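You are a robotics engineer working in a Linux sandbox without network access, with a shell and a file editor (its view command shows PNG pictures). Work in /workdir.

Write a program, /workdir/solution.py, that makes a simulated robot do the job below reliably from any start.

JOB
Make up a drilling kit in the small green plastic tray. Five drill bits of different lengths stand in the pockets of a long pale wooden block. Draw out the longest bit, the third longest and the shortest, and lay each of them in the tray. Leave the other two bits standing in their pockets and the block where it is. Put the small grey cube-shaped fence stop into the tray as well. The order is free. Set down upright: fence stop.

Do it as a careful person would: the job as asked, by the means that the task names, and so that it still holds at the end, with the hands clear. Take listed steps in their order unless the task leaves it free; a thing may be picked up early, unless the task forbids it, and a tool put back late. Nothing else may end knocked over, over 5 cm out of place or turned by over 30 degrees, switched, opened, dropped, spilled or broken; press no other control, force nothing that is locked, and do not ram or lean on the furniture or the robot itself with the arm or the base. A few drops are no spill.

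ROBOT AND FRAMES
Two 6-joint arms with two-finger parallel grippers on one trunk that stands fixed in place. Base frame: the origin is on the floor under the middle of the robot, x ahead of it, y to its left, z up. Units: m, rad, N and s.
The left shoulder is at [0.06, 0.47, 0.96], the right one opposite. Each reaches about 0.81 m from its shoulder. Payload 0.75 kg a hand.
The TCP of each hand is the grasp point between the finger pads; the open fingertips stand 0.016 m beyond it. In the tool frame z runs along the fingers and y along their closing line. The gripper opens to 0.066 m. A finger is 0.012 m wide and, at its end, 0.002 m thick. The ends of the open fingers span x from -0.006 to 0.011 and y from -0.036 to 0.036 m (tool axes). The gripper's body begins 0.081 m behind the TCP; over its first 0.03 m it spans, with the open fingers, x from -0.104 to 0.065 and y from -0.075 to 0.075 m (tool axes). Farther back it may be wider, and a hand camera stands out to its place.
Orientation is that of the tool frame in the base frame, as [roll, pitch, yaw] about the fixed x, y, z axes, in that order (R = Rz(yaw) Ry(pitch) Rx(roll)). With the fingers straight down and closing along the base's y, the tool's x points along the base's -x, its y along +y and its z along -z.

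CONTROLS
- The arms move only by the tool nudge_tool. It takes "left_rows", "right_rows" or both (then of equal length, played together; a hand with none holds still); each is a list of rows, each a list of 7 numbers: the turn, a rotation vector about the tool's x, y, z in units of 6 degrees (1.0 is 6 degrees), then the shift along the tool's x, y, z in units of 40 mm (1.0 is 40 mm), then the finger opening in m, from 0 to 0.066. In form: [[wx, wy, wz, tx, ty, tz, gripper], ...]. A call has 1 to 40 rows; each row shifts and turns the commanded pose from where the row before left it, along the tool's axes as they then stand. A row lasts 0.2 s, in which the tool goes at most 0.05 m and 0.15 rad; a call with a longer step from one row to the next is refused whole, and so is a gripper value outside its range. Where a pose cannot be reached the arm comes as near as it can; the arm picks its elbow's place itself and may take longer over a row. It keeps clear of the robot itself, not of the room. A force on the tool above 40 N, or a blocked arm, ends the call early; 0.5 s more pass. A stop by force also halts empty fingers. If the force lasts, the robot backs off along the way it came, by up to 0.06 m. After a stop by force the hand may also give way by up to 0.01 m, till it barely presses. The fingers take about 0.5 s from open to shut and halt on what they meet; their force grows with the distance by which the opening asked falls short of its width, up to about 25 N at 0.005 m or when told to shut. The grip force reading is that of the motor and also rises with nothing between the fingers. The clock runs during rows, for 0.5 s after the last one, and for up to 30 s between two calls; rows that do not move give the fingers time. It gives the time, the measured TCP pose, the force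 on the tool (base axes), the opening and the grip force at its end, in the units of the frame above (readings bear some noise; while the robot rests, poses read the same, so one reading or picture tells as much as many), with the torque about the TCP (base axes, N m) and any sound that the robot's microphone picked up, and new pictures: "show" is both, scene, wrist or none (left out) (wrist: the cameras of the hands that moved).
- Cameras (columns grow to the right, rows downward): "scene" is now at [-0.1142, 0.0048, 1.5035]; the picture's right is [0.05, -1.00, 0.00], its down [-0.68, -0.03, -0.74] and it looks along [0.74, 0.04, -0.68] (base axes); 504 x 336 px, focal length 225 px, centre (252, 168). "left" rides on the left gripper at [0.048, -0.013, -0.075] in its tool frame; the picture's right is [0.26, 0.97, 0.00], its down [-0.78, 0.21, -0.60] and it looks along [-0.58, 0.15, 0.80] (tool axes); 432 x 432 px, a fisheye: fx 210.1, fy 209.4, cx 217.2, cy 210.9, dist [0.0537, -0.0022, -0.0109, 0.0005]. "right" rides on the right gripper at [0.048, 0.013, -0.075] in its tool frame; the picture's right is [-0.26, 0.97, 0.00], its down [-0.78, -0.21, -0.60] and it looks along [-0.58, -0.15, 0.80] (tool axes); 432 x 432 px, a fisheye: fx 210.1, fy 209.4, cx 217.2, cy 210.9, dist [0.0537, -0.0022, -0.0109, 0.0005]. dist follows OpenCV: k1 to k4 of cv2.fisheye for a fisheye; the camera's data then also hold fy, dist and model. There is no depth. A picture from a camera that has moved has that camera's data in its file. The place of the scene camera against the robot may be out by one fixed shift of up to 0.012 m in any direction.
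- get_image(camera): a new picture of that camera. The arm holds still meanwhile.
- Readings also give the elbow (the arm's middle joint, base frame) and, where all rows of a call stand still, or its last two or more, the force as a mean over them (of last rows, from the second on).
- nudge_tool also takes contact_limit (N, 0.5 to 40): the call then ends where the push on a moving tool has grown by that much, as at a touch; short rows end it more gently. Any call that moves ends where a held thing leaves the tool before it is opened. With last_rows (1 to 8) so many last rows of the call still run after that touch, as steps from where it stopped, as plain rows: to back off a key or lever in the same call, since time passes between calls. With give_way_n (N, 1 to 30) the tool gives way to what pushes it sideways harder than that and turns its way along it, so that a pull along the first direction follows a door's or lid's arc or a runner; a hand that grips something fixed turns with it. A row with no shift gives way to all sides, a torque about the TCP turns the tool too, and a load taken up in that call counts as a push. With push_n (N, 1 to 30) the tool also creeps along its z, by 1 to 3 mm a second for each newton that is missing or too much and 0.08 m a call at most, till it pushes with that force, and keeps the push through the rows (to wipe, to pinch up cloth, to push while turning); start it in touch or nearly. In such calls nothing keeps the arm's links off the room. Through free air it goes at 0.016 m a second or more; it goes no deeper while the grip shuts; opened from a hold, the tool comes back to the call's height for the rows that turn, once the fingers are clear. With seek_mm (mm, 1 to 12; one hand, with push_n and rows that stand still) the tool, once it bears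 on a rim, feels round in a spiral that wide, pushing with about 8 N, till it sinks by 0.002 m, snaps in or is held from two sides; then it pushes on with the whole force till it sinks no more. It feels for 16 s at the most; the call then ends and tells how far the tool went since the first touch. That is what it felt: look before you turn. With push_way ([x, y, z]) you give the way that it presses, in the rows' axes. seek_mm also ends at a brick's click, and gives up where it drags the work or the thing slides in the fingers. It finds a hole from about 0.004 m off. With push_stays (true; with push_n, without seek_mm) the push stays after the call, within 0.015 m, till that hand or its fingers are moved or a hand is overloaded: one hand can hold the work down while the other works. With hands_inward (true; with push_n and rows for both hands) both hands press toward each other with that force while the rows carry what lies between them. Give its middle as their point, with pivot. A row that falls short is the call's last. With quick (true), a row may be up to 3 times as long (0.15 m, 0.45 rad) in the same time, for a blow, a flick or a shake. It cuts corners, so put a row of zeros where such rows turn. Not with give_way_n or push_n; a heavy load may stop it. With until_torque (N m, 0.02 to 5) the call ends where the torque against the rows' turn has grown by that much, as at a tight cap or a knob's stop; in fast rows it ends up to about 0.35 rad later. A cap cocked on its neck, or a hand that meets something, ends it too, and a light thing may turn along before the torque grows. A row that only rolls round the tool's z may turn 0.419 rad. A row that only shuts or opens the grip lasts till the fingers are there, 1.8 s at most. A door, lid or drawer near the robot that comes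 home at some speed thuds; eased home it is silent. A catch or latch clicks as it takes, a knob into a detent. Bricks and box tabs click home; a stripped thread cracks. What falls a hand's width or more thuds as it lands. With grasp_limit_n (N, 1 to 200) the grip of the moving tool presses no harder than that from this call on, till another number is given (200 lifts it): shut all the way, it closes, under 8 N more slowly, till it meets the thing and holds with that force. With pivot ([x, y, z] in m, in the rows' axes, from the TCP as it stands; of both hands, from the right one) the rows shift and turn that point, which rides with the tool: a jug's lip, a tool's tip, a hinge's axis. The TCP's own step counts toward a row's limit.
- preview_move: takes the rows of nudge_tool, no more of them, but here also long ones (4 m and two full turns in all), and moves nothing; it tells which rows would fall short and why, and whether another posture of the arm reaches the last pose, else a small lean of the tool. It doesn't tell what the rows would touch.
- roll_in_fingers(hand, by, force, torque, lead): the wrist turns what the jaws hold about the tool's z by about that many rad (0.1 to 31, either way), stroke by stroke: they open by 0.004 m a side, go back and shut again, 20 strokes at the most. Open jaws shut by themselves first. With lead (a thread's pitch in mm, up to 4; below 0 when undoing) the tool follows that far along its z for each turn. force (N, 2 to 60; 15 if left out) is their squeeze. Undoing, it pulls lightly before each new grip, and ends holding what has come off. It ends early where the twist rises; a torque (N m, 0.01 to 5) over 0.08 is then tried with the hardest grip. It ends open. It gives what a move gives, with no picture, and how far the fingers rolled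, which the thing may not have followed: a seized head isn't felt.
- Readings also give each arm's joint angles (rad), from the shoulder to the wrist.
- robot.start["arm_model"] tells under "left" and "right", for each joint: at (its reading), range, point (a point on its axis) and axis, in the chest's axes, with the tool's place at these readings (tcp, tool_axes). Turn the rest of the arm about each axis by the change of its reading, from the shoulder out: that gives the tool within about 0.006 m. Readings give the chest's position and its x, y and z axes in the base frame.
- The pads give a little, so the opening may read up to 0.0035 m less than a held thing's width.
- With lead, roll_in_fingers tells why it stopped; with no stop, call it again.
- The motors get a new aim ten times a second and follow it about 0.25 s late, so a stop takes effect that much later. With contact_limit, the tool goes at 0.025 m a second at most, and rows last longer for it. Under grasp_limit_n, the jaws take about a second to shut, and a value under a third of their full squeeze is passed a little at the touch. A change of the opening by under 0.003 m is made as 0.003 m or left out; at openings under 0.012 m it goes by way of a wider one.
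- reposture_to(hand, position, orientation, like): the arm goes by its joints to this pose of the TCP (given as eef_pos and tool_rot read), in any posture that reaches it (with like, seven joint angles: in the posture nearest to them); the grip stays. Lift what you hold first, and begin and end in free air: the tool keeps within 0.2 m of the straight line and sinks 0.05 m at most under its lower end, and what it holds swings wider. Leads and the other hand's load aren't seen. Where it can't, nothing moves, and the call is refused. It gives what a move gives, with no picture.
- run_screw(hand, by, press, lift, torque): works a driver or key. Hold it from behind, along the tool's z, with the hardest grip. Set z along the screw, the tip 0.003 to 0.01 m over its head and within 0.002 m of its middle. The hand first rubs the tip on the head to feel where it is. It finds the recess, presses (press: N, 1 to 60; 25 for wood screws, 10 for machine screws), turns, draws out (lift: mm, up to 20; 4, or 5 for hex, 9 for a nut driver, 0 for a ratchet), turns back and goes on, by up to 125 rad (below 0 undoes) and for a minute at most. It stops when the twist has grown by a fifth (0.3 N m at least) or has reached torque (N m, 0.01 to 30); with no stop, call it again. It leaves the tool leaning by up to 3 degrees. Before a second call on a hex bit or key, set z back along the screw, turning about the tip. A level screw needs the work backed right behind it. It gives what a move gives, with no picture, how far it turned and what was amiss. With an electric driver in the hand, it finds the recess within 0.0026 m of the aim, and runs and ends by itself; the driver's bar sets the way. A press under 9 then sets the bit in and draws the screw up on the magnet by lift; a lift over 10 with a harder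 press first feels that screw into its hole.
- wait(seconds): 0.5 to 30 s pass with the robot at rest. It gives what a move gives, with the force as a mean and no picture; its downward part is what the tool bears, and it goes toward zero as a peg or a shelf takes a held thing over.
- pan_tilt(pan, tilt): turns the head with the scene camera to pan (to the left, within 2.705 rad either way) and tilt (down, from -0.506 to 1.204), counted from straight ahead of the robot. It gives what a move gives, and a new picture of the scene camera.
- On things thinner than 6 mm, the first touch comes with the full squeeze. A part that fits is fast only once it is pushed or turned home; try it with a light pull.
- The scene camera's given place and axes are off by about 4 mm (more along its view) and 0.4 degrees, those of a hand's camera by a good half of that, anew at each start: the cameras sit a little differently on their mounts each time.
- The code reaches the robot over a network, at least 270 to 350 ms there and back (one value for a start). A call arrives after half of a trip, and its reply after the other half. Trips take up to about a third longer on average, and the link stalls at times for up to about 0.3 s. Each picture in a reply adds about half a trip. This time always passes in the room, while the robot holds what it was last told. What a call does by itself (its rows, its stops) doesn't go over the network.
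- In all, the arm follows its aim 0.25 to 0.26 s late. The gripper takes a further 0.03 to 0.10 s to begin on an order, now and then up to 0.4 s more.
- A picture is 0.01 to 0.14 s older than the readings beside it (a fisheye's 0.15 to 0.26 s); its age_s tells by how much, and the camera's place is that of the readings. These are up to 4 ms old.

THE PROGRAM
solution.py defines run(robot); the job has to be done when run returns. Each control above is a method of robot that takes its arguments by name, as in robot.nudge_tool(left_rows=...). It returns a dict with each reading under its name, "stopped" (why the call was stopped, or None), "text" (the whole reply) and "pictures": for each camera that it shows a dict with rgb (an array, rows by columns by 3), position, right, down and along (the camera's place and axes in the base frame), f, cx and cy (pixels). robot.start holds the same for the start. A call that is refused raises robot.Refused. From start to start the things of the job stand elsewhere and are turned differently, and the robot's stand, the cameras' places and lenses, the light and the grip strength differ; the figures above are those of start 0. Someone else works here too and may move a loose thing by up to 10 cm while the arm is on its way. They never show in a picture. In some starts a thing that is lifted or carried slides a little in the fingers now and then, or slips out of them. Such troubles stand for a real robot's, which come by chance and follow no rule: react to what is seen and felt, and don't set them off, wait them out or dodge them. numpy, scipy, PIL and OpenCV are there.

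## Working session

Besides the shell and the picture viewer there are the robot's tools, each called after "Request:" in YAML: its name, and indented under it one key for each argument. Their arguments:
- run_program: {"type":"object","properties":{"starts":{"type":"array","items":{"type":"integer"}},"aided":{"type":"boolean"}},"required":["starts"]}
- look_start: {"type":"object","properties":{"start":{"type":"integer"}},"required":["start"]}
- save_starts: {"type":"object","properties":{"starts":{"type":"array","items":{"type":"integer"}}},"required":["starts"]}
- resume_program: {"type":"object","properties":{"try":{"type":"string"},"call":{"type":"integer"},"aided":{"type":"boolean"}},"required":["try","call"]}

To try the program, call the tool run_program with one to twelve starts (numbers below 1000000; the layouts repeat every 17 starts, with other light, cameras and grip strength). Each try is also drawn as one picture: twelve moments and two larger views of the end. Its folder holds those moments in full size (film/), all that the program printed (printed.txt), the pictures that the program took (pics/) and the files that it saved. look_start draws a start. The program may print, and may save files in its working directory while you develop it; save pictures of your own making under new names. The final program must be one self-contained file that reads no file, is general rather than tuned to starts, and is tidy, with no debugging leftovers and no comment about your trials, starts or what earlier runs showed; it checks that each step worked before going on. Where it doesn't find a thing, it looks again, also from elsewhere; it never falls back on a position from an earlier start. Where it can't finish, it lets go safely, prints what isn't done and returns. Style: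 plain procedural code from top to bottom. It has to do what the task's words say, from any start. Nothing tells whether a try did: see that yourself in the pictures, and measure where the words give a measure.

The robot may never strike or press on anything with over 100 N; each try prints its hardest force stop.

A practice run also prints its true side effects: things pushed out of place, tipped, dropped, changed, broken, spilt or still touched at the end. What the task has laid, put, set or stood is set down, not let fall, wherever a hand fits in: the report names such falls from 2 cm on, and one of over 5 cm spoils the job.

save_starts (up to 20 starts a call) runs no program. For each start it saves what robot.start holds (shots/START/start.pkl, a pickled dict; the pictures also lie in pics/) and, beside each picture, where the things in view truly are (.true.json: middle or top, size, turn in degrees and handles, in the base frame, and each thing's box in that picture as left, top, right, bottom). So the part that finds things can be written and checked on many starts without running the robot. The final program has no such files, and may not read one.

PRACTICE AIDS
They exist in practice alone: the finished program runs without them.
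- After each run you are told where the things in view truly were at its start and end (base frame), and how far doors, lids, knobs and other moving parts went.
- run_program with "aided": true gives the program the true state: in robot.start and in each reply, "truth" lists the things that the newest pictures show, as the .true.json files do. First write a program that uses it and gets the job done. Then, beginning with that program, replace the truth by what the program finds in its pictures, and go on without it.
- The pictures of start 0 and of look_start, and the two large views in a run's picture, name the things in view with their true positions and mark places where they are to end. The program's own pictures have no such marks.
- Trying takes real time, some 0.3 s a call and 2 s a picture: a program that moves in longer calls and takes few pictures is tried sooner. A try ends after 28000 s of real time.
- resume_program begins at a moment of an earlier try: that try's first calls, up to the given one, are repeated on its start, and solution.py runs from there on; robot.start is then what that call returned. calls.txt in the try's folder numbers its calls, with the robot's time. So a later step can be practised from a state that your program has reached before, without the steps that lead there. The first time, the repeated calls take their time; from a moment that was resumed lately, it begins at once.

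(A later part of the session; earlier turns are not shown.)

```bash
cd /workdir && cat src/c_find.py
```

```text
# ---------------------------------------------------------------- finding the things

def plan_image(view, image, z, xs, ys):
    """An image as it lies on the level plane at height z."""
    return sample(image, project(view, grid(xs, ys, [z]))).reshape(len(xs), len(ys))


def bench_grid(step):
    """Coordinates along x and y over the space before the robot."""
    return np.arange(0.2, 1.0, step), np.arange(-0.65, 0.65, step)


def peaks(score, xs, ys, apart, count):
    """The best separate places of a plan image, as (score, row, column)."""
    tops = np.argwhere(score == ndimage.maximum_filter(score, int(2 * apart / (xs[1] - xs[0]))))
    return sorted(((score[i, j], i, j) for i, j in tops), reverse=True)[:count]


def contrast_score(view, image, contour, pose, margin):
    """A score for best_placing: how much higher an image is just inside a contour than just outside."""
    eye = to_local(pose, view['pose'][0])
    points, tangents = contour(eye)
    inward = unit(np.cross(points - eye, tangents)) * margin

    def score(pixels_of):
        inner, outer = pixels_of(points + inward), pixels_of(points - inward)
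        seen = is_seen(view, inner) & is_seen(view, outer)
        return ((sample(image, inner) - sample(image, outer)) * seen).mean(1)

    return score


def tray_contour(eye):
    """The tray's outline without the foot of its long sides, where a label may hide the green."""
    points, tangents = outline(box_corners(TRAY_SIZE), eye, 0.004)
    green = (points[:, 2] > 0.001) | (np.abs(points[:, 0]) > 0.078)
    return points[green], tangents[green]


def tray_seam(eye):
    """The seam between the tray's light floor and its darker walls, as far as the rim doesn't hide it."""
    points, tangents = outline(box_corners(np.append(TRAY_INSIDE + 0.002, 0)) + TRAY_SEAM * UP, eye, 0.004, 0.04)
    at_rim = points + (eye - points) * (TRAY_SIZE[2] - TRAY_SEAM) / (eye[2] - TRAY_SEAM)
    shows = np.all(np.abs(at_rim[:, :2]) < TRAY_INSIDE / 2 - 0.003, 1)
    return points[shows], tangents[shows]


def stands_out(image, inner, outer):
    """By how much an image's mean over a disc exceeds that over a ring round it; widths are in pixels."""
    ring = (disc(outer + 10) - np.pad(disc(outer), 5)).astype(np.float32)
    return cv2.filter2D(image, -1, disc(inner) / disc(inner).sum()) - cv2.filter2D(image, -1, ring / ring.sum())


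def spot_trays(view):
    """Places, best first, where a picture of the whole bench shows something like the tray."""
    xs, ys = bench_grid(0.004)
    green, found = np.maximum(greenness(view), 0), []
    for _, i, j in peaks(stands_out(plan_image(view, green, BENCH_Z + 0.015, xs, ys), 45, 63), xs, ys, 0.1, 2):
        placings = []
        for yaw in np.arange(0, 180, 4) * DEG:
            pose = standing(xs[i], ys[j], yaw)
            score = contrast_score(view, green, tray_contour, pose, 0.008)
            placings.append(best_placing(view, pose, score, grid(span(0.044, 0.004), span(0.028, 0.004), [0]), [0]))
        found.append(max(placings, key=lambda placing: placing[0]))
    return [pose for mark, pose in sorted(found, key=lambda placing: -placing[0]) if mark > 0.33]


def fit_tray(view, guess, *reaches):
    """The tray in a hand camera's picture, at a guess or else within one of some reaches of it, or None."""
    green = greenness(view)
    contours = [(green, 0.12, tray_contour), (lightness(view), 0.06, tray_seam)]
    score = contrast_score(view, blur(np.maximum(green, 0), 2), tray_contour, guess, 0.006)

    def fit(pose):
        return fit_contours(view, contours, pose, (16, 10, 6, 3, 2), [0.01, 0.01, 0.005, 2 * DEG, 2 * DEG, 5 * DEG])

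    fits = [fit(guess)]
    for reach in reaches:
        if fits[-1][1].sum() < 150 or fits[-1][1].mean() < 0.9:
            shifts = grid(span(reach, reach / 12), span(reach, reach / 12), span(0.012, 0.012))
            fits.append(fit(fit(best_placing(view, guess, score, shifts, span(200 * reach, 4) * DEG)[1])[0]))
    pose, good = max(fits, key=lambda fit: 2 * fit[1].sum() - len(fit[1]))
    return pose if good.sum() > 50 and good.mean() > 0.7 else None


def spot_blocks(view):
    """Places, best first, where a picture of the whole bench shows a row of thin upright things."""
    xs, ys = bench_grid(0.003)
    dark = np.minimum(thin_darkness(view, 7), 0.45)
    pale = blur(cv2.morphologyEx(view['rgb'][..., 0], cv2.MORPH_CLOSE, disc(7)), 2)
    top = BENCH_Z + BLOCK_SIZE[2]
    pockets = plan_image(view, dark, top, xs, ys)
    posts = np.mean([plan_image(view, dark, top + z, xs, ys) for z in np.arange(0.01, 0.06, 0.007)], 0)
    on_wood = np.clip(plan_image(view, pale, top, xs, ys) / np.percentile(pale, 90), 0, 1) ** 2
    yaws = np.arange(0, 180, 3) * DEG
    scores = []
    for yaw in yaws:
        def moved(image, x, y=0.0):
            di, dj = (about_z(yaw) @ [x, y, 0])[:2] / 0.003
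            return cv2.warpAffine(image, np.float32([[1, 0, -dj], [0, 1, -di]]), image.shape[::-1])

        hole = pockets - np.maximum(moved(pockets, 0.015), moved(pockets, -0.015))
        post = posts - np.maximum(moved(posts, 0.015), moved(posts, -0.015))
        score = sum(moved(hole, x) for x in POCKETS_X) + sum(moved(post, x) for x in POCKETS_X[1:-1])
        scores.append(score * np.min([moved(on_wood, x) for x in POCKETS_X], 0))
    scores = np.array(scores)
    return [standing(xs[i], ys[j], yaws[scores[:, i, j].argmax()])
            for score, i, j in peaks(scores.max(0), xs, ys, 0.06, 3) if score > 0.3]


def pocket_edges(eye, filled):
    """Points and tangents on the pockets' rims; a bit hides the far part of its pocket."""
    points, tangents = [], []
    for number, x in enumerate(POCKETS_X):
        for quarter in range(4):
            tangent, outward = about_z(quarter * np.pi / 2)[:, :2].T
            for share in (-0.3, 0, 0.3):
                offset = POCKET_WIDTH * (0.5 * outward + share * tangent)
                if number not in filled or offset @ unit((eye - [x, 0, 0]) * [1, 1, 0]) > 0.001:
                    points.append(offset + [x, 0, BLOCK_SIZE[2]])
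                    tangents.append(tangent)
    return np.array(points), np.array(tangents)


def match_lines(view, image, points, tangents, reach, least):
    """Find, near a model's lines, the middles of the ridges of an image."""
    offsets = span(reach + 10, 0.5)
    pixels, normals, values, seen = cross_sections(view, image, points, tangents, offsets)
    ridge = ndimage.gaussian_filter1d(values, 5, axis=1) * ndimage.minimum_filter1d(seen, 21, axis=1)
    return best_match(pixels, normals, ridge[:, 20:-20], offsets[20:-20], least)


def fit_block(view, guess, filled, reach):
    """The block in a hand camera's picture, within `reach` of a guess, or None.

    filled lists the pockets known to hold a bit; None if that isn't known yet.
    """
    dark = thin_darkness(view, 27)
    soft = blur(dark, 1.5)
    eye = to_local(guess, view['pose'][0])
    near = np.array([0, np.sign(eye[1]), 0])
    mouths = np.array([[x, 0, BLOCK_SIZE[2]] for x in POCKETS_X])

    def score(pixels_of):
        middle = pixels_of(mouths + 0.002 * near)
        around = [sample(soft, pixels_of(mouths + by)) for by in ([0.013, 0, 0], [-0.013, 0, 0], 0.013 * near)]
        return (np.minimum(sample(soft, middle) - np.max(around, 0), 0.3) * is_seen(view, middle)).sum(1)

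    def match(pose, reach):
        points, tangents = pocket_edges(to_local(pose, view['pose'][0]), range(1, 6) if filled is None else filled)
        found = match_edges(view, dark, to_base(pose, points), tangents @ pose[1].T, reach, 0.08)
        if not filled:
            return (points, *found)
        shafts = grid(POCKETS_X[list(filled)], [0], BLOCK_SIZE[2] + np.arange(0.012, 0.056, 0.003))
        lines = match_lines(view, dark, to_base(pose, shafts), pose[1][:, 2], reach, 0.12)
        return (np.vstack([points, shafts]), np.vstack([found[0], lines[0]]), np.vstack([found[1], lines[1]]),
                np.concatenate([found[2], 0.3 * lines[2]]))

    pose = best_placing(view, guess, score, grid(span(reach, 0.003), span(reach, 0.003), span(reach / 2, 0.005)),
                        span(max(2, 200 * reach), 2) * DEG)[1]
    pose, good = refine(view, pose, match, (5, 4, 3, 2), [0.01, 0.01, 0.01, 2.5 * DEG, 2.5 * DEG, 5 * DEG])
    return pose if good.sum() > 30 and good.mean() > 0.65 else None


def standing_bit(view, block, pocket):
    """The length of the bit in a pocket (0 if it is empty, None if it is hidden) and its lean along the row."""
    dark = thin_darkness(view, 27)
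    heights = np.arange(BLOCK_SIZE[2] + 0.012, 0.15, 0.001)

    def across(lean, by):
        points = grid(POCKETS_X[pocket] + by, [0], heights)
        points[:, 0] += lean * (points[:, 2] - BLOCK_SIZE[2] / 2)
        pixels = project(view, to_base(block, points)).reshape(len(by), -1, 2)
        return sample(dark, pixels) * is_seen(view, pixels), is_seen(view, pixels)

    lean = max(span(0.22, 0.02), key=lambda lean: across(lean, span(0.002, 0.0005))[0][:, :45].mean())
    middle, seen = across(lean, span(0.004, 0.0005))
    sides = [across(lean, side * np.array([0.008, 0.009, 0.010]))[0].min(0) for side in (-1, 1)]
    contrast = middle.max(0) - np.maximum(*sides)
    usual = np.median(contrast[:30])
    end = np.argmax(np.cumsum(np.minimum(contrast, usual) - 0.5 * usual))
    if usual < 0.15:
        return (0.0 if seen[:, :30].mean() > 0.8 else None), 0.0
    return (heights[end] - POCKET_FLOOR if seen[:, end:end + 5].all() else None), lean


def spot_stops(view):
    """Places, best first, where a picture of the whole bench shows a small light grey thing."""
    xs, ys = bench_grid(0.003)
    light = np.clip(blur(view['rgb'], 0.7).mean(2) / np.percentile(view['rgb'], 85), 0, 1)
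    grey = plan_image(view, np.clip(greyness(view) + 0.7, 0, 0.7) * light, BENCH_Z + 0.03, xs, ys)
    ring = (disc(35) - np.pad(disc(25), 5)).astype(np.float32)
    on_bench = cv2.filter2D(plan_image(view, (light > 0.6).astype(np.float32), BENCH_Z + 0.03, xs, ys), -1,
                            ring / ring.sum())
    score = cv2.filter2D(grey, -1, disc(13) / disc(13).sum()) - cv2.filter2D(grey, -1, ring / ring.sum())
    score *= on_bench
    return [standing(xs[i], ys[j], 0.0) for score, i, j in peaks(score, xs, ys, 0.04, 3) if score > 0.1]


def stop_contour(eye):
    return outline(box_corners(STOP_SIZE), eye, 0.0015)


def fit_stop(view, guess, *reaches):
    """The stop's body in a hand camera's picture, within one of some reaches of a guess, or None."""
    grey = greyness(view)
    soft, corners = blur(grey, 2), box_corners(STOP_SIZE)
    rough = contrast_score(view, blur(grey, 4), lambda eye: outline(box_corners(0.04), eye, 0.008), guess, 0.008)
    middles = {tuple(best_placing(view, guess, rough, grid(span(reach, 0.005), span(reach, 0.005), [0]), [0])[1][0])
               for reach in reaches}
    starts = []
    for middle, yaw in itertools.product(middles, span(85, 10) * DEG):
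        pose = (np.array(middle), guess[1] @ about_z(yaw))
        sight = unit(to_local(pose, view['pose'][0]))
        shifts = grid(span(0.009, 0.003), span(0.009, 0.003), [0])[:, None] + span(0.012, 0.012)[:, None] * sight
        score = contrast_score(view, soft, stop_contour, pose, 0.003)
        starts.append(best_placing(view, pose, score, shifts.reshape(-1, 3), [0]))
    fits = [fit_contours(view, [(grey, 0.08, stop_contour)], pose, (8, 5, 3, 2), [0.015, 0.015, 0.01, DEG, DEG, 15 * DEG])
            for _, pose in sorted(starts, key=lambda start: -start[0])[:4]]
    pose, good = max(fits, key=lambda fit: fit[1].sum())
    top = (silhouette(view, to_base(pose, corners[corners[:, 2] > 0])) > 0) & (view['hidden'] == 0)
    if good.sum() > 70 and good.mean() > 0.65 and top.any() and np.percentile(grey[top], 25) > -0.45:
        return pose[0], about_z(bearing(pose[1][:, 0]))
    return None


def dullness(view, width):
    """By what share each pixel has less colour than its surroundings: high on thin steel things."""
    colour = np.ptp(blur(view['rgb'], 0.7), axis=2)
    return 1 - (colour + 5) / (cv2.morphologyEx(colour, cv2.MORPH_CLOSE, disc(width)) + 5)


def fit_lying_bit(view, near, reach, length):
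    """The likeliest level pose of a bit of some length within `reach` of a point, and its mark from 0 to 1."""
    step = 0.0015
    xs, ys = (near[axis] + span(reach + length, step) for axis in (0, 1))
    seen = plan_image(view, 1 - view['hidden'], near[2], xs, ys)
    dull = plan_image(view, np.minimum(dullness(view, 25), 0.6) / 0.6, near[2], xs, ys) * seen
    offsets = span(length / 2 + 0.015, step)
    spots = grid(offsets, offsets, [0])
    best = (-np.inf, None)
    for yaw in np.arange(0, 180, 3) * DEG:
        x, y = (spots @ about_z(yaw))[:, :2].T

        def mean_over(part, least):
            kernel = part.reshape(len(offsets), -1) / part.sum()
            return cv2.filter2D(dull, -1, kernel) / np.maximum(cv2.filter2D(seen, -1, kernel), least)

        beside = [mean_over((np.abs(x) < length / 2) & (np.abs(y - side) < 0.0015), 0.3) for side in (-0.009, 0.009)]
        beyond = mean_over((np.abs(np.abs(x) - length / 2 - 0.008) < 0.006) & (np.abs(y) < 0.0015), 0.3)
        marks = mean_over((np.abs(x) < length / 2) & (np.abs(y) < 0.0015), 0.8) - sum(beside) / 2 - beyond / 4
        marks[np.hypot(*np.meshgrid(xs - near[0], ys - near[1], indexing='ij')) > reach] = -np.inf
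        i, j = np.unravel_index(marks.argmax(), marks.shape)
        if marks[i, j] > best[0]:
            best = (marks[i, j], (np.array([xs[i], ys[j], near[2]]), about_z(yaw)))
    return best[1], best[0]
```

```bash
cd /workdir && cat src/d_arm.py
```

```text
# ---------------------------------------------------------------- the arms

# The six joints: waist, shoulder, elbow, forearm roll, wrist pitch, wrist roll.
SHOULDERS = {'left': np.array([0.06, 0.47, 0.96]), 'right': np.array([0.06, -0.47, 0.96])}
JOINT_SIGNS = {'left': np.array([-1, 1, 1, -1, 1, -1]), 'right': np.ones(6)}
UPPER_ARM, FOREARM, HAND_LENGTH, ELBOW_BEND = 0.3059, 0.300, 0.1998, 0.1974
JOINTS_LOW = np.array([-2.0, -1.5, 0.55, -2.6, 0.15, -2.86])
JOINTS_HIGH = np.array([2.0, 1.15, 2.8, 2.6, 2.05, 2.86])
EASY_ELBOW = 0.95
CLEAR_Z = BENCH_Z + 0.2

# By how much friction and weight keep each joint's reading above its aim, as the joint rises and as it falls.
LAG_RISING = np.array([-0.1, 0.4, -0.15, -0.2, -0.1, -0.2]) * DEG
LAG_FALLING = np.array([0.1, 2.3, 0.7, 0.2, 0.35, 0.2]) * DEG


def pointing(heading, tilt, roll=0.0):
    """Tool axes whose fingers lean from straight down toward a heading; at roll 0 the camera is below them."""
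    return about_z(heading) @ about_y(np.pi - tilt) @ about_z(roll)


def forward(hand, joints):
    waist = about_z(joints[0])
    upper_arm, forearm = waist @ about_y(joints[1] + ELBOW_BEND), waist @ about_y(joints[1] + joints[2])
    axes = forearm @ about_z(joints[3]) @ about_y(joints[4]) @ about_z(joints[5])
    return SHOULDERS[hand] + UPPER_ARM * upper_arm[:, 2] + FOREARM * forearm[:, 2] + HAND_LENGTH * axes[:, 2], axes


def inverse(hand, pose):
    """The joints for a pose; the arm is straight where the pose lies beyond its reach."""
    wrist = pose[0] - HAND_LENGTH * pose[1][:, 2] - SHOULDERS[hand]
    far = np.linalg.norm(wrist)
    waist, slope = bearing(wrist), np.arccos(wrist[2] / far)
    upper_arm = slope - np.arccos(min(1, (far ** 2 + UPPER_ARM ** 2 - FOREARM ** 2) / (2 * far * UPPER_ARM)))
    forearm = slope + np.arccos(min(1, (far ** 2 + FOREARM ** 2 - UPPER_ARM ** 2) / (2 * far * FOREARM)))
    rest = (about_z(waist) @ about_y(forearm)).T @ pose[1]
    return np.array([waist, upper_arm - ELBOW_BEND, forearm - upper_arm + ELBOW_BEND, bearing(rest[:, 2]),
                     np.arccos(np.clip(rest[2, 2], -1, 1)), np.arctan2(rest[2, 1], -rest[2, 0])])


def strain(cell, hand, *poses):
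    """How stretched an arm is at the worst of some poses: 0 while well bent, 1 at its limit, infinite out of reach."""
    joints = np.array([inverse(hand, pose) for pose in poses]) - cell[hand]['offsets']
    if np.any((joints < JOINTS_LOW) | (joints > JOINTS_HIGH)):
        return np.inf
    return max(0, (EASY_ELBOW - joints[:, 2].min()) / (EASY_ELBOW - JOINTS_LOW[2]))


def drawn_in(hand, pose, elbow=EASY_ELBOW):
    """A pose, drawn toward the shoulder as far as it takes to bend the elbow so much."""
    inward = unit((SHOULDERS[hand] - pose[0]) * [1, 1, 0])
    while inverse(hand, pose)[2] < elbow:
        pose = shifted(pose, 0.003 * inward)
    return pose


def nearer_hand(point):
    return min(SHOULDERS, key=lambda hand: np.linalg.norm(point - SHOULDERS[hand]))


def read_joints(cell, hand):
    return np.delete(cell['reply'][hand + '_joint angles'], 2) * JOINT_SIGNS[hand]


def read_gap(cell, hand):
    return cell['reply'][hand + '_finger_gap']


def hand_pose(cell, hand):
    """Where the tool is, by the joints' readings and their offsets as the camera has shown them."""
    return forward(hand, read_joints(cell, hand) + cell[hand]['offsets'])


def swing_to(cell, hand, pose):
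    """Go by the joints, through free air."""
    arm, before = cell[hand], read_joints(cell, hand)
    aim = inverse(hand, pose) - arm['offsets']
    position, axes = forward(hand, aim)
    cell['reply'] = cell['robot'].reposture_to(
        hand=hand, position=position.tolist(), orientation=Rotation.from_matrix(axes).as_euler('xyz').tolist(),
        like=np.insert(aim * JOINT_SIGNS[hand], 2, 0).tolist())
    moved = read_joints(cell, hand) - before
    arm.update(aim=aim, ways=np.sign(moved) * (np.abs(moved) > 0.5 * DEG))
    check_not_stopped(cell, hand)


def check_not_stopped(cell, hand):
    if cell['reply']['stopped']:
        cell[hand].update(aim=read_joints(cell, hand), ways=np.zeros(6))
        raise Trouble(f"the {hand} arm was stopped ({cell['reply']['stopped']})")


def play(cell, hand, aims, **options):
    """Lead the arm's aim through a list of joint angles, one row for each."""
    arm = cell[hand]
    poses = [forward(hand, joints) for joints in [arm['aim'], *aims]]
    steps = [relative(a, b) for a, b in zip(poses, poses[1:])]
    rows = [[*(Rotation.from_matrix(axes).as_rotvec() / (6 * DEG)).tolist(), *(shift / 0.04).tolist(), arm['gap']]
            for shift, axes in steps]
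    for first in range(0, len(rows), 40):
        cell['reply'] = cell['robot'].nudge_tool(**{hand + '_rows': rows[first:first + 40]}, **options)
        arm['aim'] = aims[min(first + 40, len(aims)) - 1]
        check_not_stopped(cell, hand)


def straight_path(hand, start, goal, pace):
    """Joint angles that take the TCP along a straight line, in steps of at most `pace`."""
    end, origin = inverse(hand, goal), forward(hand, start)[0]

    def at(share):
        mixed = start + share * (end - start)
        joints = inverse(hand, (origin + share * (goal[0] - origin), forward(hand, mixed)[1]))
        return mixed + wrap(joints - mixed)

    samples = [forward(hand, at(share))[1] for share in np.linspace(0, 1, 11)]
    swing = 10 * max(np.linalg.norm(turn_between(a, b)) for a, b in zip(samples, samples[1:]))
    count = 1 + int(max(np.linalg.norm(goal[0] - origin) / pace, swing / 0.12))
    return [at(step / count) for step in range(1, count + 1)]


def travel(cell, hand, *goals, pace=0.02):
    """Take the tool along straight lines through some poses, leading each joint by its lag."""
    arm, joints = cell[hand], read_joints(cell, hand)
    lag, path, aims = joints - arm['aim'], [joints + arm['offsets']], []
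    for goal in goals:
        path += straight_path(hand, path[-1], goal, pace)
    for wanted in path[1:] - arm['offsets']:
        ways = np.sign(wanted - joints) * (np.abs(wanted - joints) > 0.05 * DEG)
        turning, band = (ways != 0) & (ways != arm['ways']), LAG_FALLING - LAG_RISING
        if turning.any():
            lag = lag + turning * np.where(ways > 0, np.clip(LAG_RISING - lag, -band, 0),
                                           np.clip(LAG_FALLING - lag, 0, band))
            aims.append(joints - lag)
        arm['ways'], joints = np.where(ways, ways, arm['ways']), np.where(ways, wanted, joints)
        aims.append(joints - lag)
    play(cell, hand, aims + aims[-1:])


def move_to(cell, hand, *goals, pace=0.02, within=0.002):
    """Travel, then correct till the readings show the tool at the last pose."""
    limit = 0.02
    for _ in range(4):
        travel(cell, hand, *goals, pace=pace)
        goals = goals[-1:]
        miss = np.linalg.norm(hand_pose(cell, hand)[0] - goals[0][0])
        if miss < within:
            return
        if miss > max(limit, within + 0.012):
            raise Trouble(f'something is in the way of the {hand} hand')
        limit = 0.008


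def rise(cell, hand, height):
    """Take the tool straight up a little, then on up to a height, drawing it in if the arm is stretched."""
    tool = hand_pose(cell, hand)
    way = height - tool[0][2]
    if way > 0.02:
        goals = [drawn_in(hand, shifted(tool, min(way, 0.045) * UP), JOINTS_LOW[2]), drawn_in(hand, shifted(tool, way * UP))]
        move_to(cell, hand, *goals[:1 + (way > 0.045)], pace=0.015, within=0.006 if cell[hand]['load'] else 0.02)


def touch_down(cell, hand, pose):
    """Lower the tool to a pose and on, till it stays behind because it bears on something."""
    for depth in (0.002, 0.006, 0.010, 0.014):
        travel(cell, hand, shifted(pose, -depth * UP), pace=0.004)
        if hand_pose(cell, hand)[0][2] > pose[0][2] - depth + 0.002:
            return


def set_gap(cell, hand, gap):
    cell[hand]['gap'] = gap
    play(cell, hand, [cell[hand]['aim']] * 3)
    return read_gap(cell, hand)


def go_over(cell, hand, pose):
    """Go to a pose by way of a height that clears the things on the bench, the other arm out of the way."""
    park(cell, 'left' if hand == 'right' else 'right')
    rise(cell, hand, CLEAR_Z)
    swing_to(cell, hand, drawn_in(hand, shifted(pose, max(0, CLEAR_Z - pose[0][2]) * UP)))
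    travel(cell, hand, pose)


def park(cell, hand):
    """Put an arm out to its side, where it hides nothing from the scene camera."""
    pose = SHOULDERS[hand] * [0, 1.17, 0] + [0.25, 0, 1.12], pointing(0, 10 * DEG)
    if np.linalg.norm(hand_pose(cell, hand)[0] - pose[0]) > 0.08:
        rise(cell, hand, CLEAR_Z)
        swing_to(cell, hand, pose)


# ---------------------------------------------------------------- looking with a hand

def look(cell, hand):
    """A picture from a hand's camera, posed by the corrected joints, with the fingers and their load masked out."""
    arm = cell[hand]
    play(cell, hand, [arm['aim']], show='wrist')
    reply, gap = cell['reply'], read_gap(cell, hand)
    view = make_view(reply['pictures'][hand])
    as_read = np.array(reply[hand + '_eef_pos']), Rotation.from_euler('xyz', reply[hand + '_tool_rot']).as_matrix()
    if arm['gap'] > 0:
        arm['mount'] = fit_fingers(view, as_read, gap) or arm['mount']
    tool = hand_pose(cell, hand)
    view['pose'] = chain(tool, arm['mount'] or relative(as_read, view['pose']))
    for body in finger_bodies(FINGER_END, gap) + finger_bodies(FINGER_ROOT, gap):
        view = hide(view, to_base(tool, body))
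    if arm['load']:
        view = hide(view, to_base(chain(tool, arm['load']['held']), box_corners(arm['load']['size'])), 8)
    return view


def level_by(cell, hand, view, seen):
    """Correct the joints' offsets, and the view, by a thing that stands level on the bench. Gives its true pose."""
    joints = read_joints(cell, hand) + cell[hand]['offsets']
    in_tool = relative(forward(hand, joints), seen)

    def misfit(change):
        position, axes = chain(forward(hand, joints + change), in_tool)
        return np.array([*axes[:2, 2] / (0.8 * DEG), (position[2] - BENCH_Z) / 0.002])

    doubt = np.diag((np.array([0.7, 0.7, 1, 2, 2, 6]) * DEG) ** 2)
    error = misfit(np.zeros(6))
    slope = np.stack([(misfit(d) - error) / 1e-5 for d in np.eye(6) * 1e-5], 1)
    cell[hand]['offsets'] -= doubt @ slope.T @ np.linalg.solve(slope @ doubt @ slope.T + np.eye(3), error)
    view['pose'] = chain(hand_pose(cell, hand), relative(forward(hand, joints), view['pose']))
    return chain(hand_pose(cell, hand), in_tool)


def clearance(points, boxes):
    """How near a set of points, or each of several sets, comes to some boxes, each a pose and a size."""
    beyond = (np.maximum(np.abs(to_local(pose, points) - UP * size / 2) - size / 2, 0) for pose, size in boxes)
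    return np.sqrt(np.min([np.einsum('...i,...i', way, way).min(-1) for way in beyond], 0, initial=1.0))


def hull_points(corners, count):
    """Points over the faces of a convex body."""
    lines = [np.linspace(a, b, count)[1:-1] for a, b in itertools.combinations(corners, 2)]
    return np.vstack([corners, *lines])


def hand_points(gap):
    """Points over the fingers, their rail, the camera and the bracket opposite it, in the tool frame."""
    rail = grid(span(0.03, 0.01), span(0.075, 0.0075), [-0.081])
    camera = grid(np.linspace(0.03, 0.065, 5), span(0.028, 0.007), [-0.072, -0.086, -0.1])
    bracket = grid(np.linspace(-0.104, -0.03, 9), span(0.024, 0.008), [-0.081, -0.111])
    ends = [hull_points(corners, 5) for corners in finger_bodies(FINGER_END, gap)]
    return np.vstack([rail, camera, bracket, *ends, *finger_bodies(FINGER_ROOT, gap)])


def tray_walls(tray):
    middle, thickness = (TRAY_SIZE[:2] + TRAY_INSIDE) / 4, (TRAY_SIZE[:2] - TRAY_INSIDE) / 2
    return [(shifted(tray, side * middle[axis] * tray[1][:, axis]),
             np.where(np.arange(3) == axis, thickness[axis], TRAY_SIZE)) for axis in (0, 1) for side in (-1, 1)]
```

```bash
cd /workdir && cat src/e_task.py; cat src/z_dev.py
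```

```text
# ---------------------------------------------------------------- the bench and the tray

def guesses(cell, thing, spotter):
    """Where a thing may be: where it was last seen, then wherever the scene camera shows its like."""
    if cell[thing] is not None:
        yield cell[thing]
    for pan, tilt in ((0, 0.75), (-0.4, 0.65), (0.4, 0.65), (0, 0.95)):
        for hand in SHOULDERS:
            park(cell, hand)
        cell['reply'] = cell['robot'].pan_tilt(pan=pan, tilt=tilt)
        yield from spotter(make_view(cell['reply']['pictures']['scene']))


def cheapest(options):
    """The best of some pairs of a cost and a choice; None if no cost is finite."""
    return min([(np.inf, None), *options], key=lambda option: option[0])[1]


def facing_away(pose, axis, point):
    """The same pose, turned half round if need be so that its x or y points away from a point."""
    return pose if pose[1][:, axis] @ (pose[0] - point) > 0 else (pose[0], pose[1] @ about_z(np.pi))


def block_room(cell):
    """The box round the block and its bits, in a list that is empty while the block isn't found."""
    return [] if cell['block'] is None else [(cell['block'], BLOCK_SIZE * [1, 1, 0] + BITS_TOP * UP)]


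def look_at(cell, hand, point, distance):
    """Bring a hand's camera before a point on the bench. Gives its picture, or None if the point is too far."""
    options = []
    for farther, tilt in grid([0, 0.04, 0.08], np.arange(35, 66, 5) * DEG):
        axes = pointing(bearing(point - SHOULDERS[hand]), tilt)
        pose = point - (distance + farther) * axes[:, 2], axes
        if clearance(to_base(pose, hand_points(OPEN)), block_room(cell)) > 0.02:
            options.append((tilt + 10 * farther + strain(cell, hand, pose), pose))
    pose = cheapest(options)
    if pose is None:
        return None
    go_over(cell, hand, pose)
    if not cell[hand]['load']:
        set_gap(cell, hand, OPEN)
    return look(cell, hand)


def find_tray(cell, hand):
    """Find the tray with a hand's camera. Gives the picture."""
    for guess in guesses(cell, 'tray', spot_trays):
        view = look_at(cell, hand, guess[0], 0.17)
        tray = view and fit_tray(view, facing_away(guess, 0, ORIGIN[0]), 0.036, 0.12)
        if tray:
            cell['tray'], cell['tray seen by'] = level_by(cell, hand, view, tray), hand
            return view
    raise Trouble('the tray is not to be found')


def is_in_tray(cell, pose):
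    return bool(np.all(np.abs(to_local(cell['tray'], pose[0])) < [*(TRAY_INSIDE / 2), 0.02]))


def strain_over(cell, hand, place, tilt):
    """Roughly how stretched an arm is over a place in the tray, with its fingers at some tilt."""
    point = to_base(cell['tray'], [*place, OVER_RIM + 0.02])
    return min(1.5, strain(cell, hand, (point, pointing(bearing(point - SHOULDERS[hand]), tilt))))


def plan_placing(cell, hand, load):
    """The tool's pose in the tray's frame at which to put a load down, or None if there is no room.

    The load is tried round the place meant for it, turned every way, for a pose in which it and the hand
    keep clear of the walls and of what is in the tray already.
    """
    def effort(placing):
        tool = chain(cell['tray'], chain(placing, level))
        return strain(cell, hand, tool, shifted(tool, OVER_RIM * UP))

    level = tool_for((np.zeros(3), about_y(load['droop'])), load['held'])
    body = to_base(chain(level, load['held']), hull_points(box_corners(load['size']), 8))
    points = np.vstack([body, to_base(level, hand_points(load['opening']))])
    lift = (TRAY_FLOOR + load['hover'] - points[:, 2].min()) * UP
    level, points = shifted(level, lift), points[points[:, 2] + lift[2] < 0.05] + lift
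    boxes, shifts = tray_walls(ORIGIN) + list(cell['kit'].values()), grid(span(0.028, 0.004), span(0.02, 0.004), [0])
    spots, outward = shifts + [*load['place'], 0], unit(-to_local(cell['tray'], SHOULDERS[hand]) * [1, 1, 0])
    options = []
    for axes in map(about_z, np.arange(0, 360, 5) * DEG):
        rooms = clearance(spots[:, None] + points @ axes.T, boxes)
        astray = np.abs(shifts[:, 0]) + np.abs(shifts[:, 1:2] + body @ axes[1]).mean(1)
        costs = 100 * astray - 1000 * np.minimum(rooms, 0.008) - outward @ axes @ level[1][:, 2]
        options += [(costs[i] + 1.5 * effort((spots[i], axes)), chain((spots[i], axes), level))
                    for i in np.argsort(costs)[:12] if rooms[i] > 0.003]
    return cheapest(options)


def put_down(cell, hand):
    """Carry a hand's load over the tray, put it down and draw the hand up. Gives the load's pose in the tray's frame."""
    load = cell[hand]['load']
    spot = plan_placing(cell, hand, load)
    if spot is None:
        raise Trouble('there is no room in the tray')
    over, tool = chain(cell['tray'], shifted(spot, OVER_RIM * UP)), hand_pose(cell, hand)
    travel(cell, hand, drawn_in(hand, (np.append(over[0][:2], max(over[0][2], tool[0][2])), tool[1])), over)
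    view = look(cell, hand)
    tray = fit_tray(view, cell['tray'])
    if tray is None:
        find_tray(cell, hand)
        go_over(cell, hand, chain(cell['tray'], shifted(spot, OVER_RIM * UP)))
        view = look(cell, hand)
        tray = fit_tray(view, cell['tray'])
    if tray:
        cell['tray'] = level_by(cell, hand, view, tray)
    down = chain(cell['tray'], spot)
    move_to(cell, hand, shifted(down, 0.045 * UP), shifted(down, 0.008 * UP), pace=0.008)
    if load['hover']:
        travel(cell, hand, down, pace=0.004)
    else:
        touch_down(cell, hand, down)
    release(cell, hand, load['opening'])
    rise(cell, hand, down[0][2] + 0.07)
    return chain(spot, load['held'])


def grasp(cell, hand, thinnest, thickest):
    """Shut the fingers and make sure that they have met a thing of the right width. Gives the width."""
    before, width = cell[hand]['gap'], set_gap(cell, hand, 0.0)
    if not thinnest < width < thickest:
        set_gap(cell, hand, before)
        raise Trouble('the fingers have missed their grip')
    return width


def release(cell, hand, gap):
    cell[hand]['load'] = None
    set_gap(cell, hand, gap)


# ---------------------------------------------------------------- the fence stop

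def find_stop(cell):
    """Find the stop with the camera of the nearer hand. Gives that hand."""
    for guess in guesses(cell, 'stop', spot_stops):
        hand = nearer_hand(guess[0])
        if cell['tray seen by'] != hand:
            find_tray(cell, hand)
        view = look_at(cell, hand, guess[0] + 0.02 * UP, 0.14)
        stop = view and fit_stop(view, guess, 0.04, 0.12)
        if stop:
            cell['stop'] = stop
            if clearance([stop[0]], [(cell['tray'], TRAY_SIZE)]) < 0.07:
                cell['tray'] = fit_tray(view, cell['tray'], 0.024) or cell['tray']
            return hand
    raise Trouble('the fence stop is not to be found')


def stop_load(held, width):
    return {'held': held, 'size': STOP_SIZE + [0, 2 * KNOB_LENGTH, 0], 'opening': min(OPEN, width + 0.01),
            'droop': 0.0, 'hover': 0.0, 'place': STOP_PLACE}


def over_stop(tool):
    return shifted(tool, 0.03 * UP - 0.03 * tool[1][:, 2])


def plan_stop_grip(cell, hand):
    """The tool's pose in the stop's frame for a grip by which the stop can be brought into the tray.

    Grips that are square to its faces, deep and easy on the arm come first.
    """
    stop, shape = cell['stop'], hand_points(OPEN)
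    others, outward = tray_walls(cell['tray']) + block_room(cell), bearing(-to_local(stop, SHOULDERS[hand]))
    options = []
    for side, skew, tilt, higher in grid(np.arange(4) * np.pi / 2, span(30, 10) * DEG, np.arange(15, 66, 5) * DEG,
                                         [0, 0.006, 0.011]):
        axes = pointing(side + skew, tilt)
        grip = (KNOB_HEIGHT + higher) * UP - axes @ PAD, axes
        tool, points = chain(stop, grip), to_base(grip, shape)
        if (STOP_SIZE @ np.abs(axes[:, 1]) < OPEN - 0.007 and points[:, 2].min() > 0.006
                and clearance(to_base(stop, points), others) > 0.007):
            effort = strain(cell, hand, tool, over_stop(tool), shifted(tool, 0.02 * UP))
            effort += strain_over(cell, hand, STOP_PLACE, tilt)
            options.append((abs(tilt - 25 * DEG) + 3 * abs(skew) + 30 * higher + 0.2 * abs(wrap(side + skew - outward))
                            + 0.6 * effort, grip))
    for cost, grip in sorted(options, key=lambda option: option[0]):
        if cost < np.inf and plan_placing(cell, hand, stop_load(relative(grip, ORIGIN), STOP_SIZE[0])):
            return grip
    raise Trouble('the fence stop cannot be gripped where it stands')


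def pick_stop(cell, hand):
    grip = plan_stop_grip(cell, hand)
    for _ in range(4):
        tool = chain(cell['stop'], grip)
        move_to(cell, hand, over_stop(tool), pace=0.012)
        stop = fit_stop(look(cell, hand), cell['stop'], 0.015)
        if stop is None:
            raise Trouble('the fence stop is no longer where it was')
        cell['stop'] = stop
        if np.linalg.norm(chain(stop, grip)[0] - tool[0]) < 0.004:
            break
    move_to(cell, hand, chain(stop, grip), pace=0.008)
    held = relative(hand_pose(cell, hand), stop)
    cell[hand]['load'] = stop_load(held, grasp(cell, hand, STOP_SIZE[1] - 0.005, OPEN - 0.003))
    rise(cell, hand, hand_pose(cell, hand)[0][2] + OVER_RIM)


def put_stop(cell):
    hand = loaded_hand(cell)
    for _ in range(3):
        if hand is None:
            hand = find_stop(cell)
            if is_in_tray(cell, cell['stop']):
                cell['kit']['stop'] = relative(cell['tray'], cell['stop']), stop_load(None, 0)['size']
                return True
            pick_stop(cell, hand)
        cell['stop'] = None
        spot = put_down(cell, hand)
        cell['stop'], hand = chain(cell['tray'], spot), None
    raise Trouble('the fence stop does not show in the tray')


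# ---------------------------------------------------------------- the drill bits

def find_block(cell):
    """Look at the block's row and note the length and the lean of each bit in it. Gives the hand that looked."""
    for guess in guesses(cell, 'block', spot_blocks):
        hand = nearer_hand(guess[0])
        guess = facing_away(guess, 1, SHOULDERS[hand])
        for height, reach in ((0.135, 0.04), (0.155, 0.1), (0.12, 0.04)):
            axes = guess[1] @ pointing(np.pi / 2, 47 * DEG)
            pose = guess[0] + height * UP - 0.11 * axes[:, 2], axes
            if strain(cell, hand, pose) > 1:
                continue
            go_over(cell, hand, pose)
            set_gap(cell, hand, OPEN)
            view = look(cell, hand)
            block = fit_block(view, guess, None, reach)
            if block:
                bits = [standing_bit(view, block, pocket) for pocket in range(len(POCKETS_X))]
                cell['block'] = guess = level_by(cell, hand, view, block)
                if all(length is not None for length, _ in bits):
                    cell['standing'] = {pocket: bit for pocket, bit in enumerate(bits) if bit[0] > 0}
                    return hand
    raise Trouble('the block with the bits is not to be found')


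def rank_bits(cell):
    """The pockets and lengths of the five bits, the longest first."""
    find_block(cell)
    ranked = sorted(((pocket, length) for pocket, (length, _) in cell['standing'].items()), key=lambda bit: -bit[1])
    if len(ranked) != 5 or min(a[1] - b[1] for a, b in zip(ranked, ranked[1:])) < 0.002:
        raise Trouble('the block does not show five bits of different lengths')
    return ranked


def see_block(cell, hand, reach):
    upright = [pocket for pocket, (_, lean) in cell['standing'].items() if abs(lean) < 0.07]
    view = look(cell, hand)
    block = fit_block(view, cell['block'], upright, reach)
    if block is None:
        raise Trouble('the block does not show in the hand camera')
    cell['block'] = level_by(cell, hand, view, block)


def bit_load(held, length, width, place, droop):
    return {'held': held, 'size': np.array([length, width, width]), 'opening': width + 0.01,
            'droop': droop, 'hover': 0.004, 'place': place}


def plan_drawing(cell, hand, pocket):
    """The grip near a standing bit's top, and the way that lifts it out and past the block's end, in the block's frame."""
    foot, gripped = np.array([POCKETS_X[pocket], 0, POCKET_FLOOR]), cell['standing'][pocket][0] - 0.03
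    others = [length for number, (length, _) in cell['standing'].items() if number != pocket]
    height = max(POCKET_FLOOR + max(others, default=0) + 0.018, TRAY_SIZE[2] + 0.03 + gripped)
    end = np.copysign(BLOCK_SIZE[0] / 2, to_local(cell['block'], cell['tray'][0])[0])
    options = []
    for tilt in np.arange(45, 60, 2) * DEG:
        axes = pointing(np.pi / 2, tilt)
        grip = foot + gripped * UP - axes @ PAD, axes
        away = [(np.array([x, grip[0][1] + y, height]), axes) for x, y in ((foot[0], 0), (foot[0], 0.025), (end, 0.025))]
        effort = strain(cell, hand, *[chain(cell['block'], pose) for pose in (grip, *away)])
        effort = max(effort, strain_over(cell, hand, (-0.045, 0), np.pi / 2 - DROOP - tilt))
        options.append((tilt + effort, (grip, away)))
    if cheapest(options) is None:
        raise Trouble('the bit is out of reach')
    return cheapest(options)


def draw_bit(cell, hand, pocket, place):
    """Grip a standing bit and draw it out. Poses are in the block's frame."""
    def go(*poses, **how):
        move_to(cell, hand, *[chain(cell['block'], pose) for pose in poses], **how)

    length, _ = cell['standing'][pocket]
    grip, away = plan_drawing(cell, hand, pocket)
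    before = shifted(grip, [0, -0.034, 0.012])
    set_gap(cell, hand, AJAR)
    go(shifted(before, [0, -0.025, 0.06]), shifted(before, [0, -0.025, 0.015]), within=0.005)
    see_block(cell, hand, 0.018)
    for stage in (before, grip):
        for _ in range(5):
            go(stage, pace=0.008, within=0.0012)
            see_block(cell, hand, 0.009)
            if np.all(np.abs(to_local(cell['block'], hand_pose(cell, hand)[0]) - stage[0]) < [0.002, 0.004, 0.005]):
                break
        else:
            raise Trouble('the hand does not come to rest before the bit')
    tool = relative(cell['block'], hand_pose(cell, hand))
    width = grasp(cell, hand, 0.001, POCKET_WIDTH) + 0.0015
    bit = np.array([tool[0][0], width / 2, POCKET_FLOOR + length / 2]), about_z(-np.pi / 2) @ about_y(np.pi / 2)
    cell[hand]['load'] = bit_load(relative(tool, bit), length, width, place, DROOP)
    go(shifted(tool, 0.028 * UP), pace=0.005, within=0.004)
    go(*away, pace=0.012, within=0.006)


def put_bit(cell, pocket, length, place):
    hand = loaded_hand(cell)
    if hand is None:
        hand = nearer_hand(cell['block'][0])
        if cell['tray seen by'] != hand:
            find_tray(cell, hand)
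        find_block(cell)
        if pocket not in cell['standing']:
            find_tray(cell, hand)
            look_at(cell, hand, (cell['tray'][0] + cell['block'][0]) / 2, 0.19)
            look_at(cell, hand, to_base(cell['block'], [0, 0.07, 0]), 0.19)
            park_both(cell)
            cell['reply'] = cell['robot'].pan_tilt(pan=0, tilt=0.75)
            return False
        draw_bit(cell, hand, pocket, place)
    spot = put_down(cell, hand)
    view = find_tray(cell, hand)
    bit, mark = fit_lying_bit(view, to_base(cell['tray'], spot[0] * [1, 1, 0] + 0.008 * UP), 0.015, length)
    if mark < 0.5 or not is_in_tray(cell, bit):
        raise Trouble('the bit does not show in the tray')
    cell['kit'][pocket] = relative(cell['tray'], shifted(bit, -0.004 * UP)), np.array([length, 0.008, 0.008])
    return True


# ---------------------------------------------------------------- the job

def loaded_hand(cell):
    """The hand that still holds something from a step that was cut short, lifted clear; or None."""
    for hand in SHOULDERS:
        if cell[hand]['load'] and read_gap(cell, hand) < 0.001:
            cell[hand]['load'] = None
        if cell[hand]['load']:
            rise(cell, hand, BENCH_Z + BITS_TOP + cell[hand]['load']['size'][0])
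            return hand
    return None


def persist(cell, step, *details):
    """Do a step, anew after each trouble. Gives its result, or None if it never worked."""
    for _ in range(6):
        try:
            return step(cell, *details)
        except (Trouble, cell['robot'].Refused) as trouble:
            print(f'Trying again: {trouble}.')
    return None


def park_both(cell):
    for hand in SHOULDERS:
        park(cell, hand)
    return True


def run(robot):
    cell = {'robot': robot, 'reply': robot.start, 'tray': None, 'block': None, 'stop': None, 'tray seen by': None,
            'standing': {}, 'kit': {}}
    for hand in SHOULDERS:
        cell[hand] = {'aim': read_joints(cell, hand), 'ways': np.zeros(6), 'offsets': np.zeros(6), 'mount': None,
                      'gap': OPEN, 'load': None}
    undone = []
    ranked = persist(cell, rank_bits)
    if not persist(cell, put_stop):
        undone.append('the fence stop is not known to stand in the tray')
    if ranked is None:
        undone.append('the bits could not be told apart, so none was drawn')
    else:
        for name, bit, place in zip(('longest', 'third longest', 'shortest'), ranked[::2], BIT_PLACES):
            if not persist(cell, put_bit, *bit, place):
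                undone.append(f'the {name} bit is not known to lie in the tray')
        if not persist(cell, find_block) or any(pocket not in cell['standing'] for pocket, _ in ranked[1::2]):
            undone.append('the other two bits are not known to stand in their pockets')
    persist(cell, park_both)
    print('Not done: ' + '; '.join(undone) + '.' if undone else 'The kit is made up.')


# ================================================================ development only
import pickle, sys, copy, time as _time, traceback
np.set_printoptions(precision=1, suppress=True, linewidth=200)
_LOG = []
def _where():
    f = sys._getframe(2); out = []
    while f is not None and f.f_code.co_name != '_run':
        if f.f_code.co_name not in ('play', 'wrapped', 'run', '<listcomp>'): out.append(f'{f.f_code.co_name}:{f.f_lineno}')
        if f.f_code.co_name == 'run': break
        f = f.f_back
    return out[::-1]
class _Robot:
    def __init__(self, robot):
        self.robot = robot; self.start = robot.start; self.Refused = robot.Refused
    def __getattr__(self, name):
        def call(**k):
            f = sys._getframe(1)
            while f is not None and 'cell' not in f.f_locals: f = f.f_back
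            state = copy.deepcopy({a: b for a, b in f.f_locals['cell'].items() if a not in ('robot', 'reply') and not a.startswith('view')}) if f else None
            r = getattr(self.robot, name)(**k)
            _LOG.append({'name': name, 'args': k, 'reply': r, 'where': _where(), 'cell': state, 'notes': []})
            if r.get('stopped'): print('call', len(_LOG), 'STOPPED', r['stopped'], _LOG[-1]['where'])
            return r
        return call
def _watch(name, keep):
    inner = globals()[name]
    def wrapped(*a, **k):
        t = _time.time(); n = len(_LOG)
        try:
            out = inner(*a, **k)
        finally:
            pass
        if _LOG: _LOG[-1]['notes'].append((name, keep(a, k, out), round(_time.time() - t, 2)))
        return out
    globals()[name] = wrapped
for _n in ('fit_stop', 'fit_block', 'fit_tray', 'standing_bit', 'level_by', 'plan_stop_grip', 'plan_placing', 'fit_held_bit', 'fit_lying_bit', 'fit_held_stop'):
    if _n in globals(): _watch(_n, lambda a, k, out: out)
_watch('travel', lambda a, k, out: (a[1], a[-1], hand_pose(a[0], a[1])))
_watch('refine', lambda a, k, out: (int(out[1].sum()), round(float(out[1].mean()), 2) if len(out[1]) else 0))
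_run = run
def run(robot):
    try:
        _run(_Robot(robot))
    except Exception:
        traceback.print_exc(file=sys.stdout)
    finally:
        print('calls', len(_LOG), 'pictures', sum(len(e['reply'].get('pictures') or {}) for e in _LOG))
        pickle.dump(_LOG, open('log.pkl', 'wb'))
```

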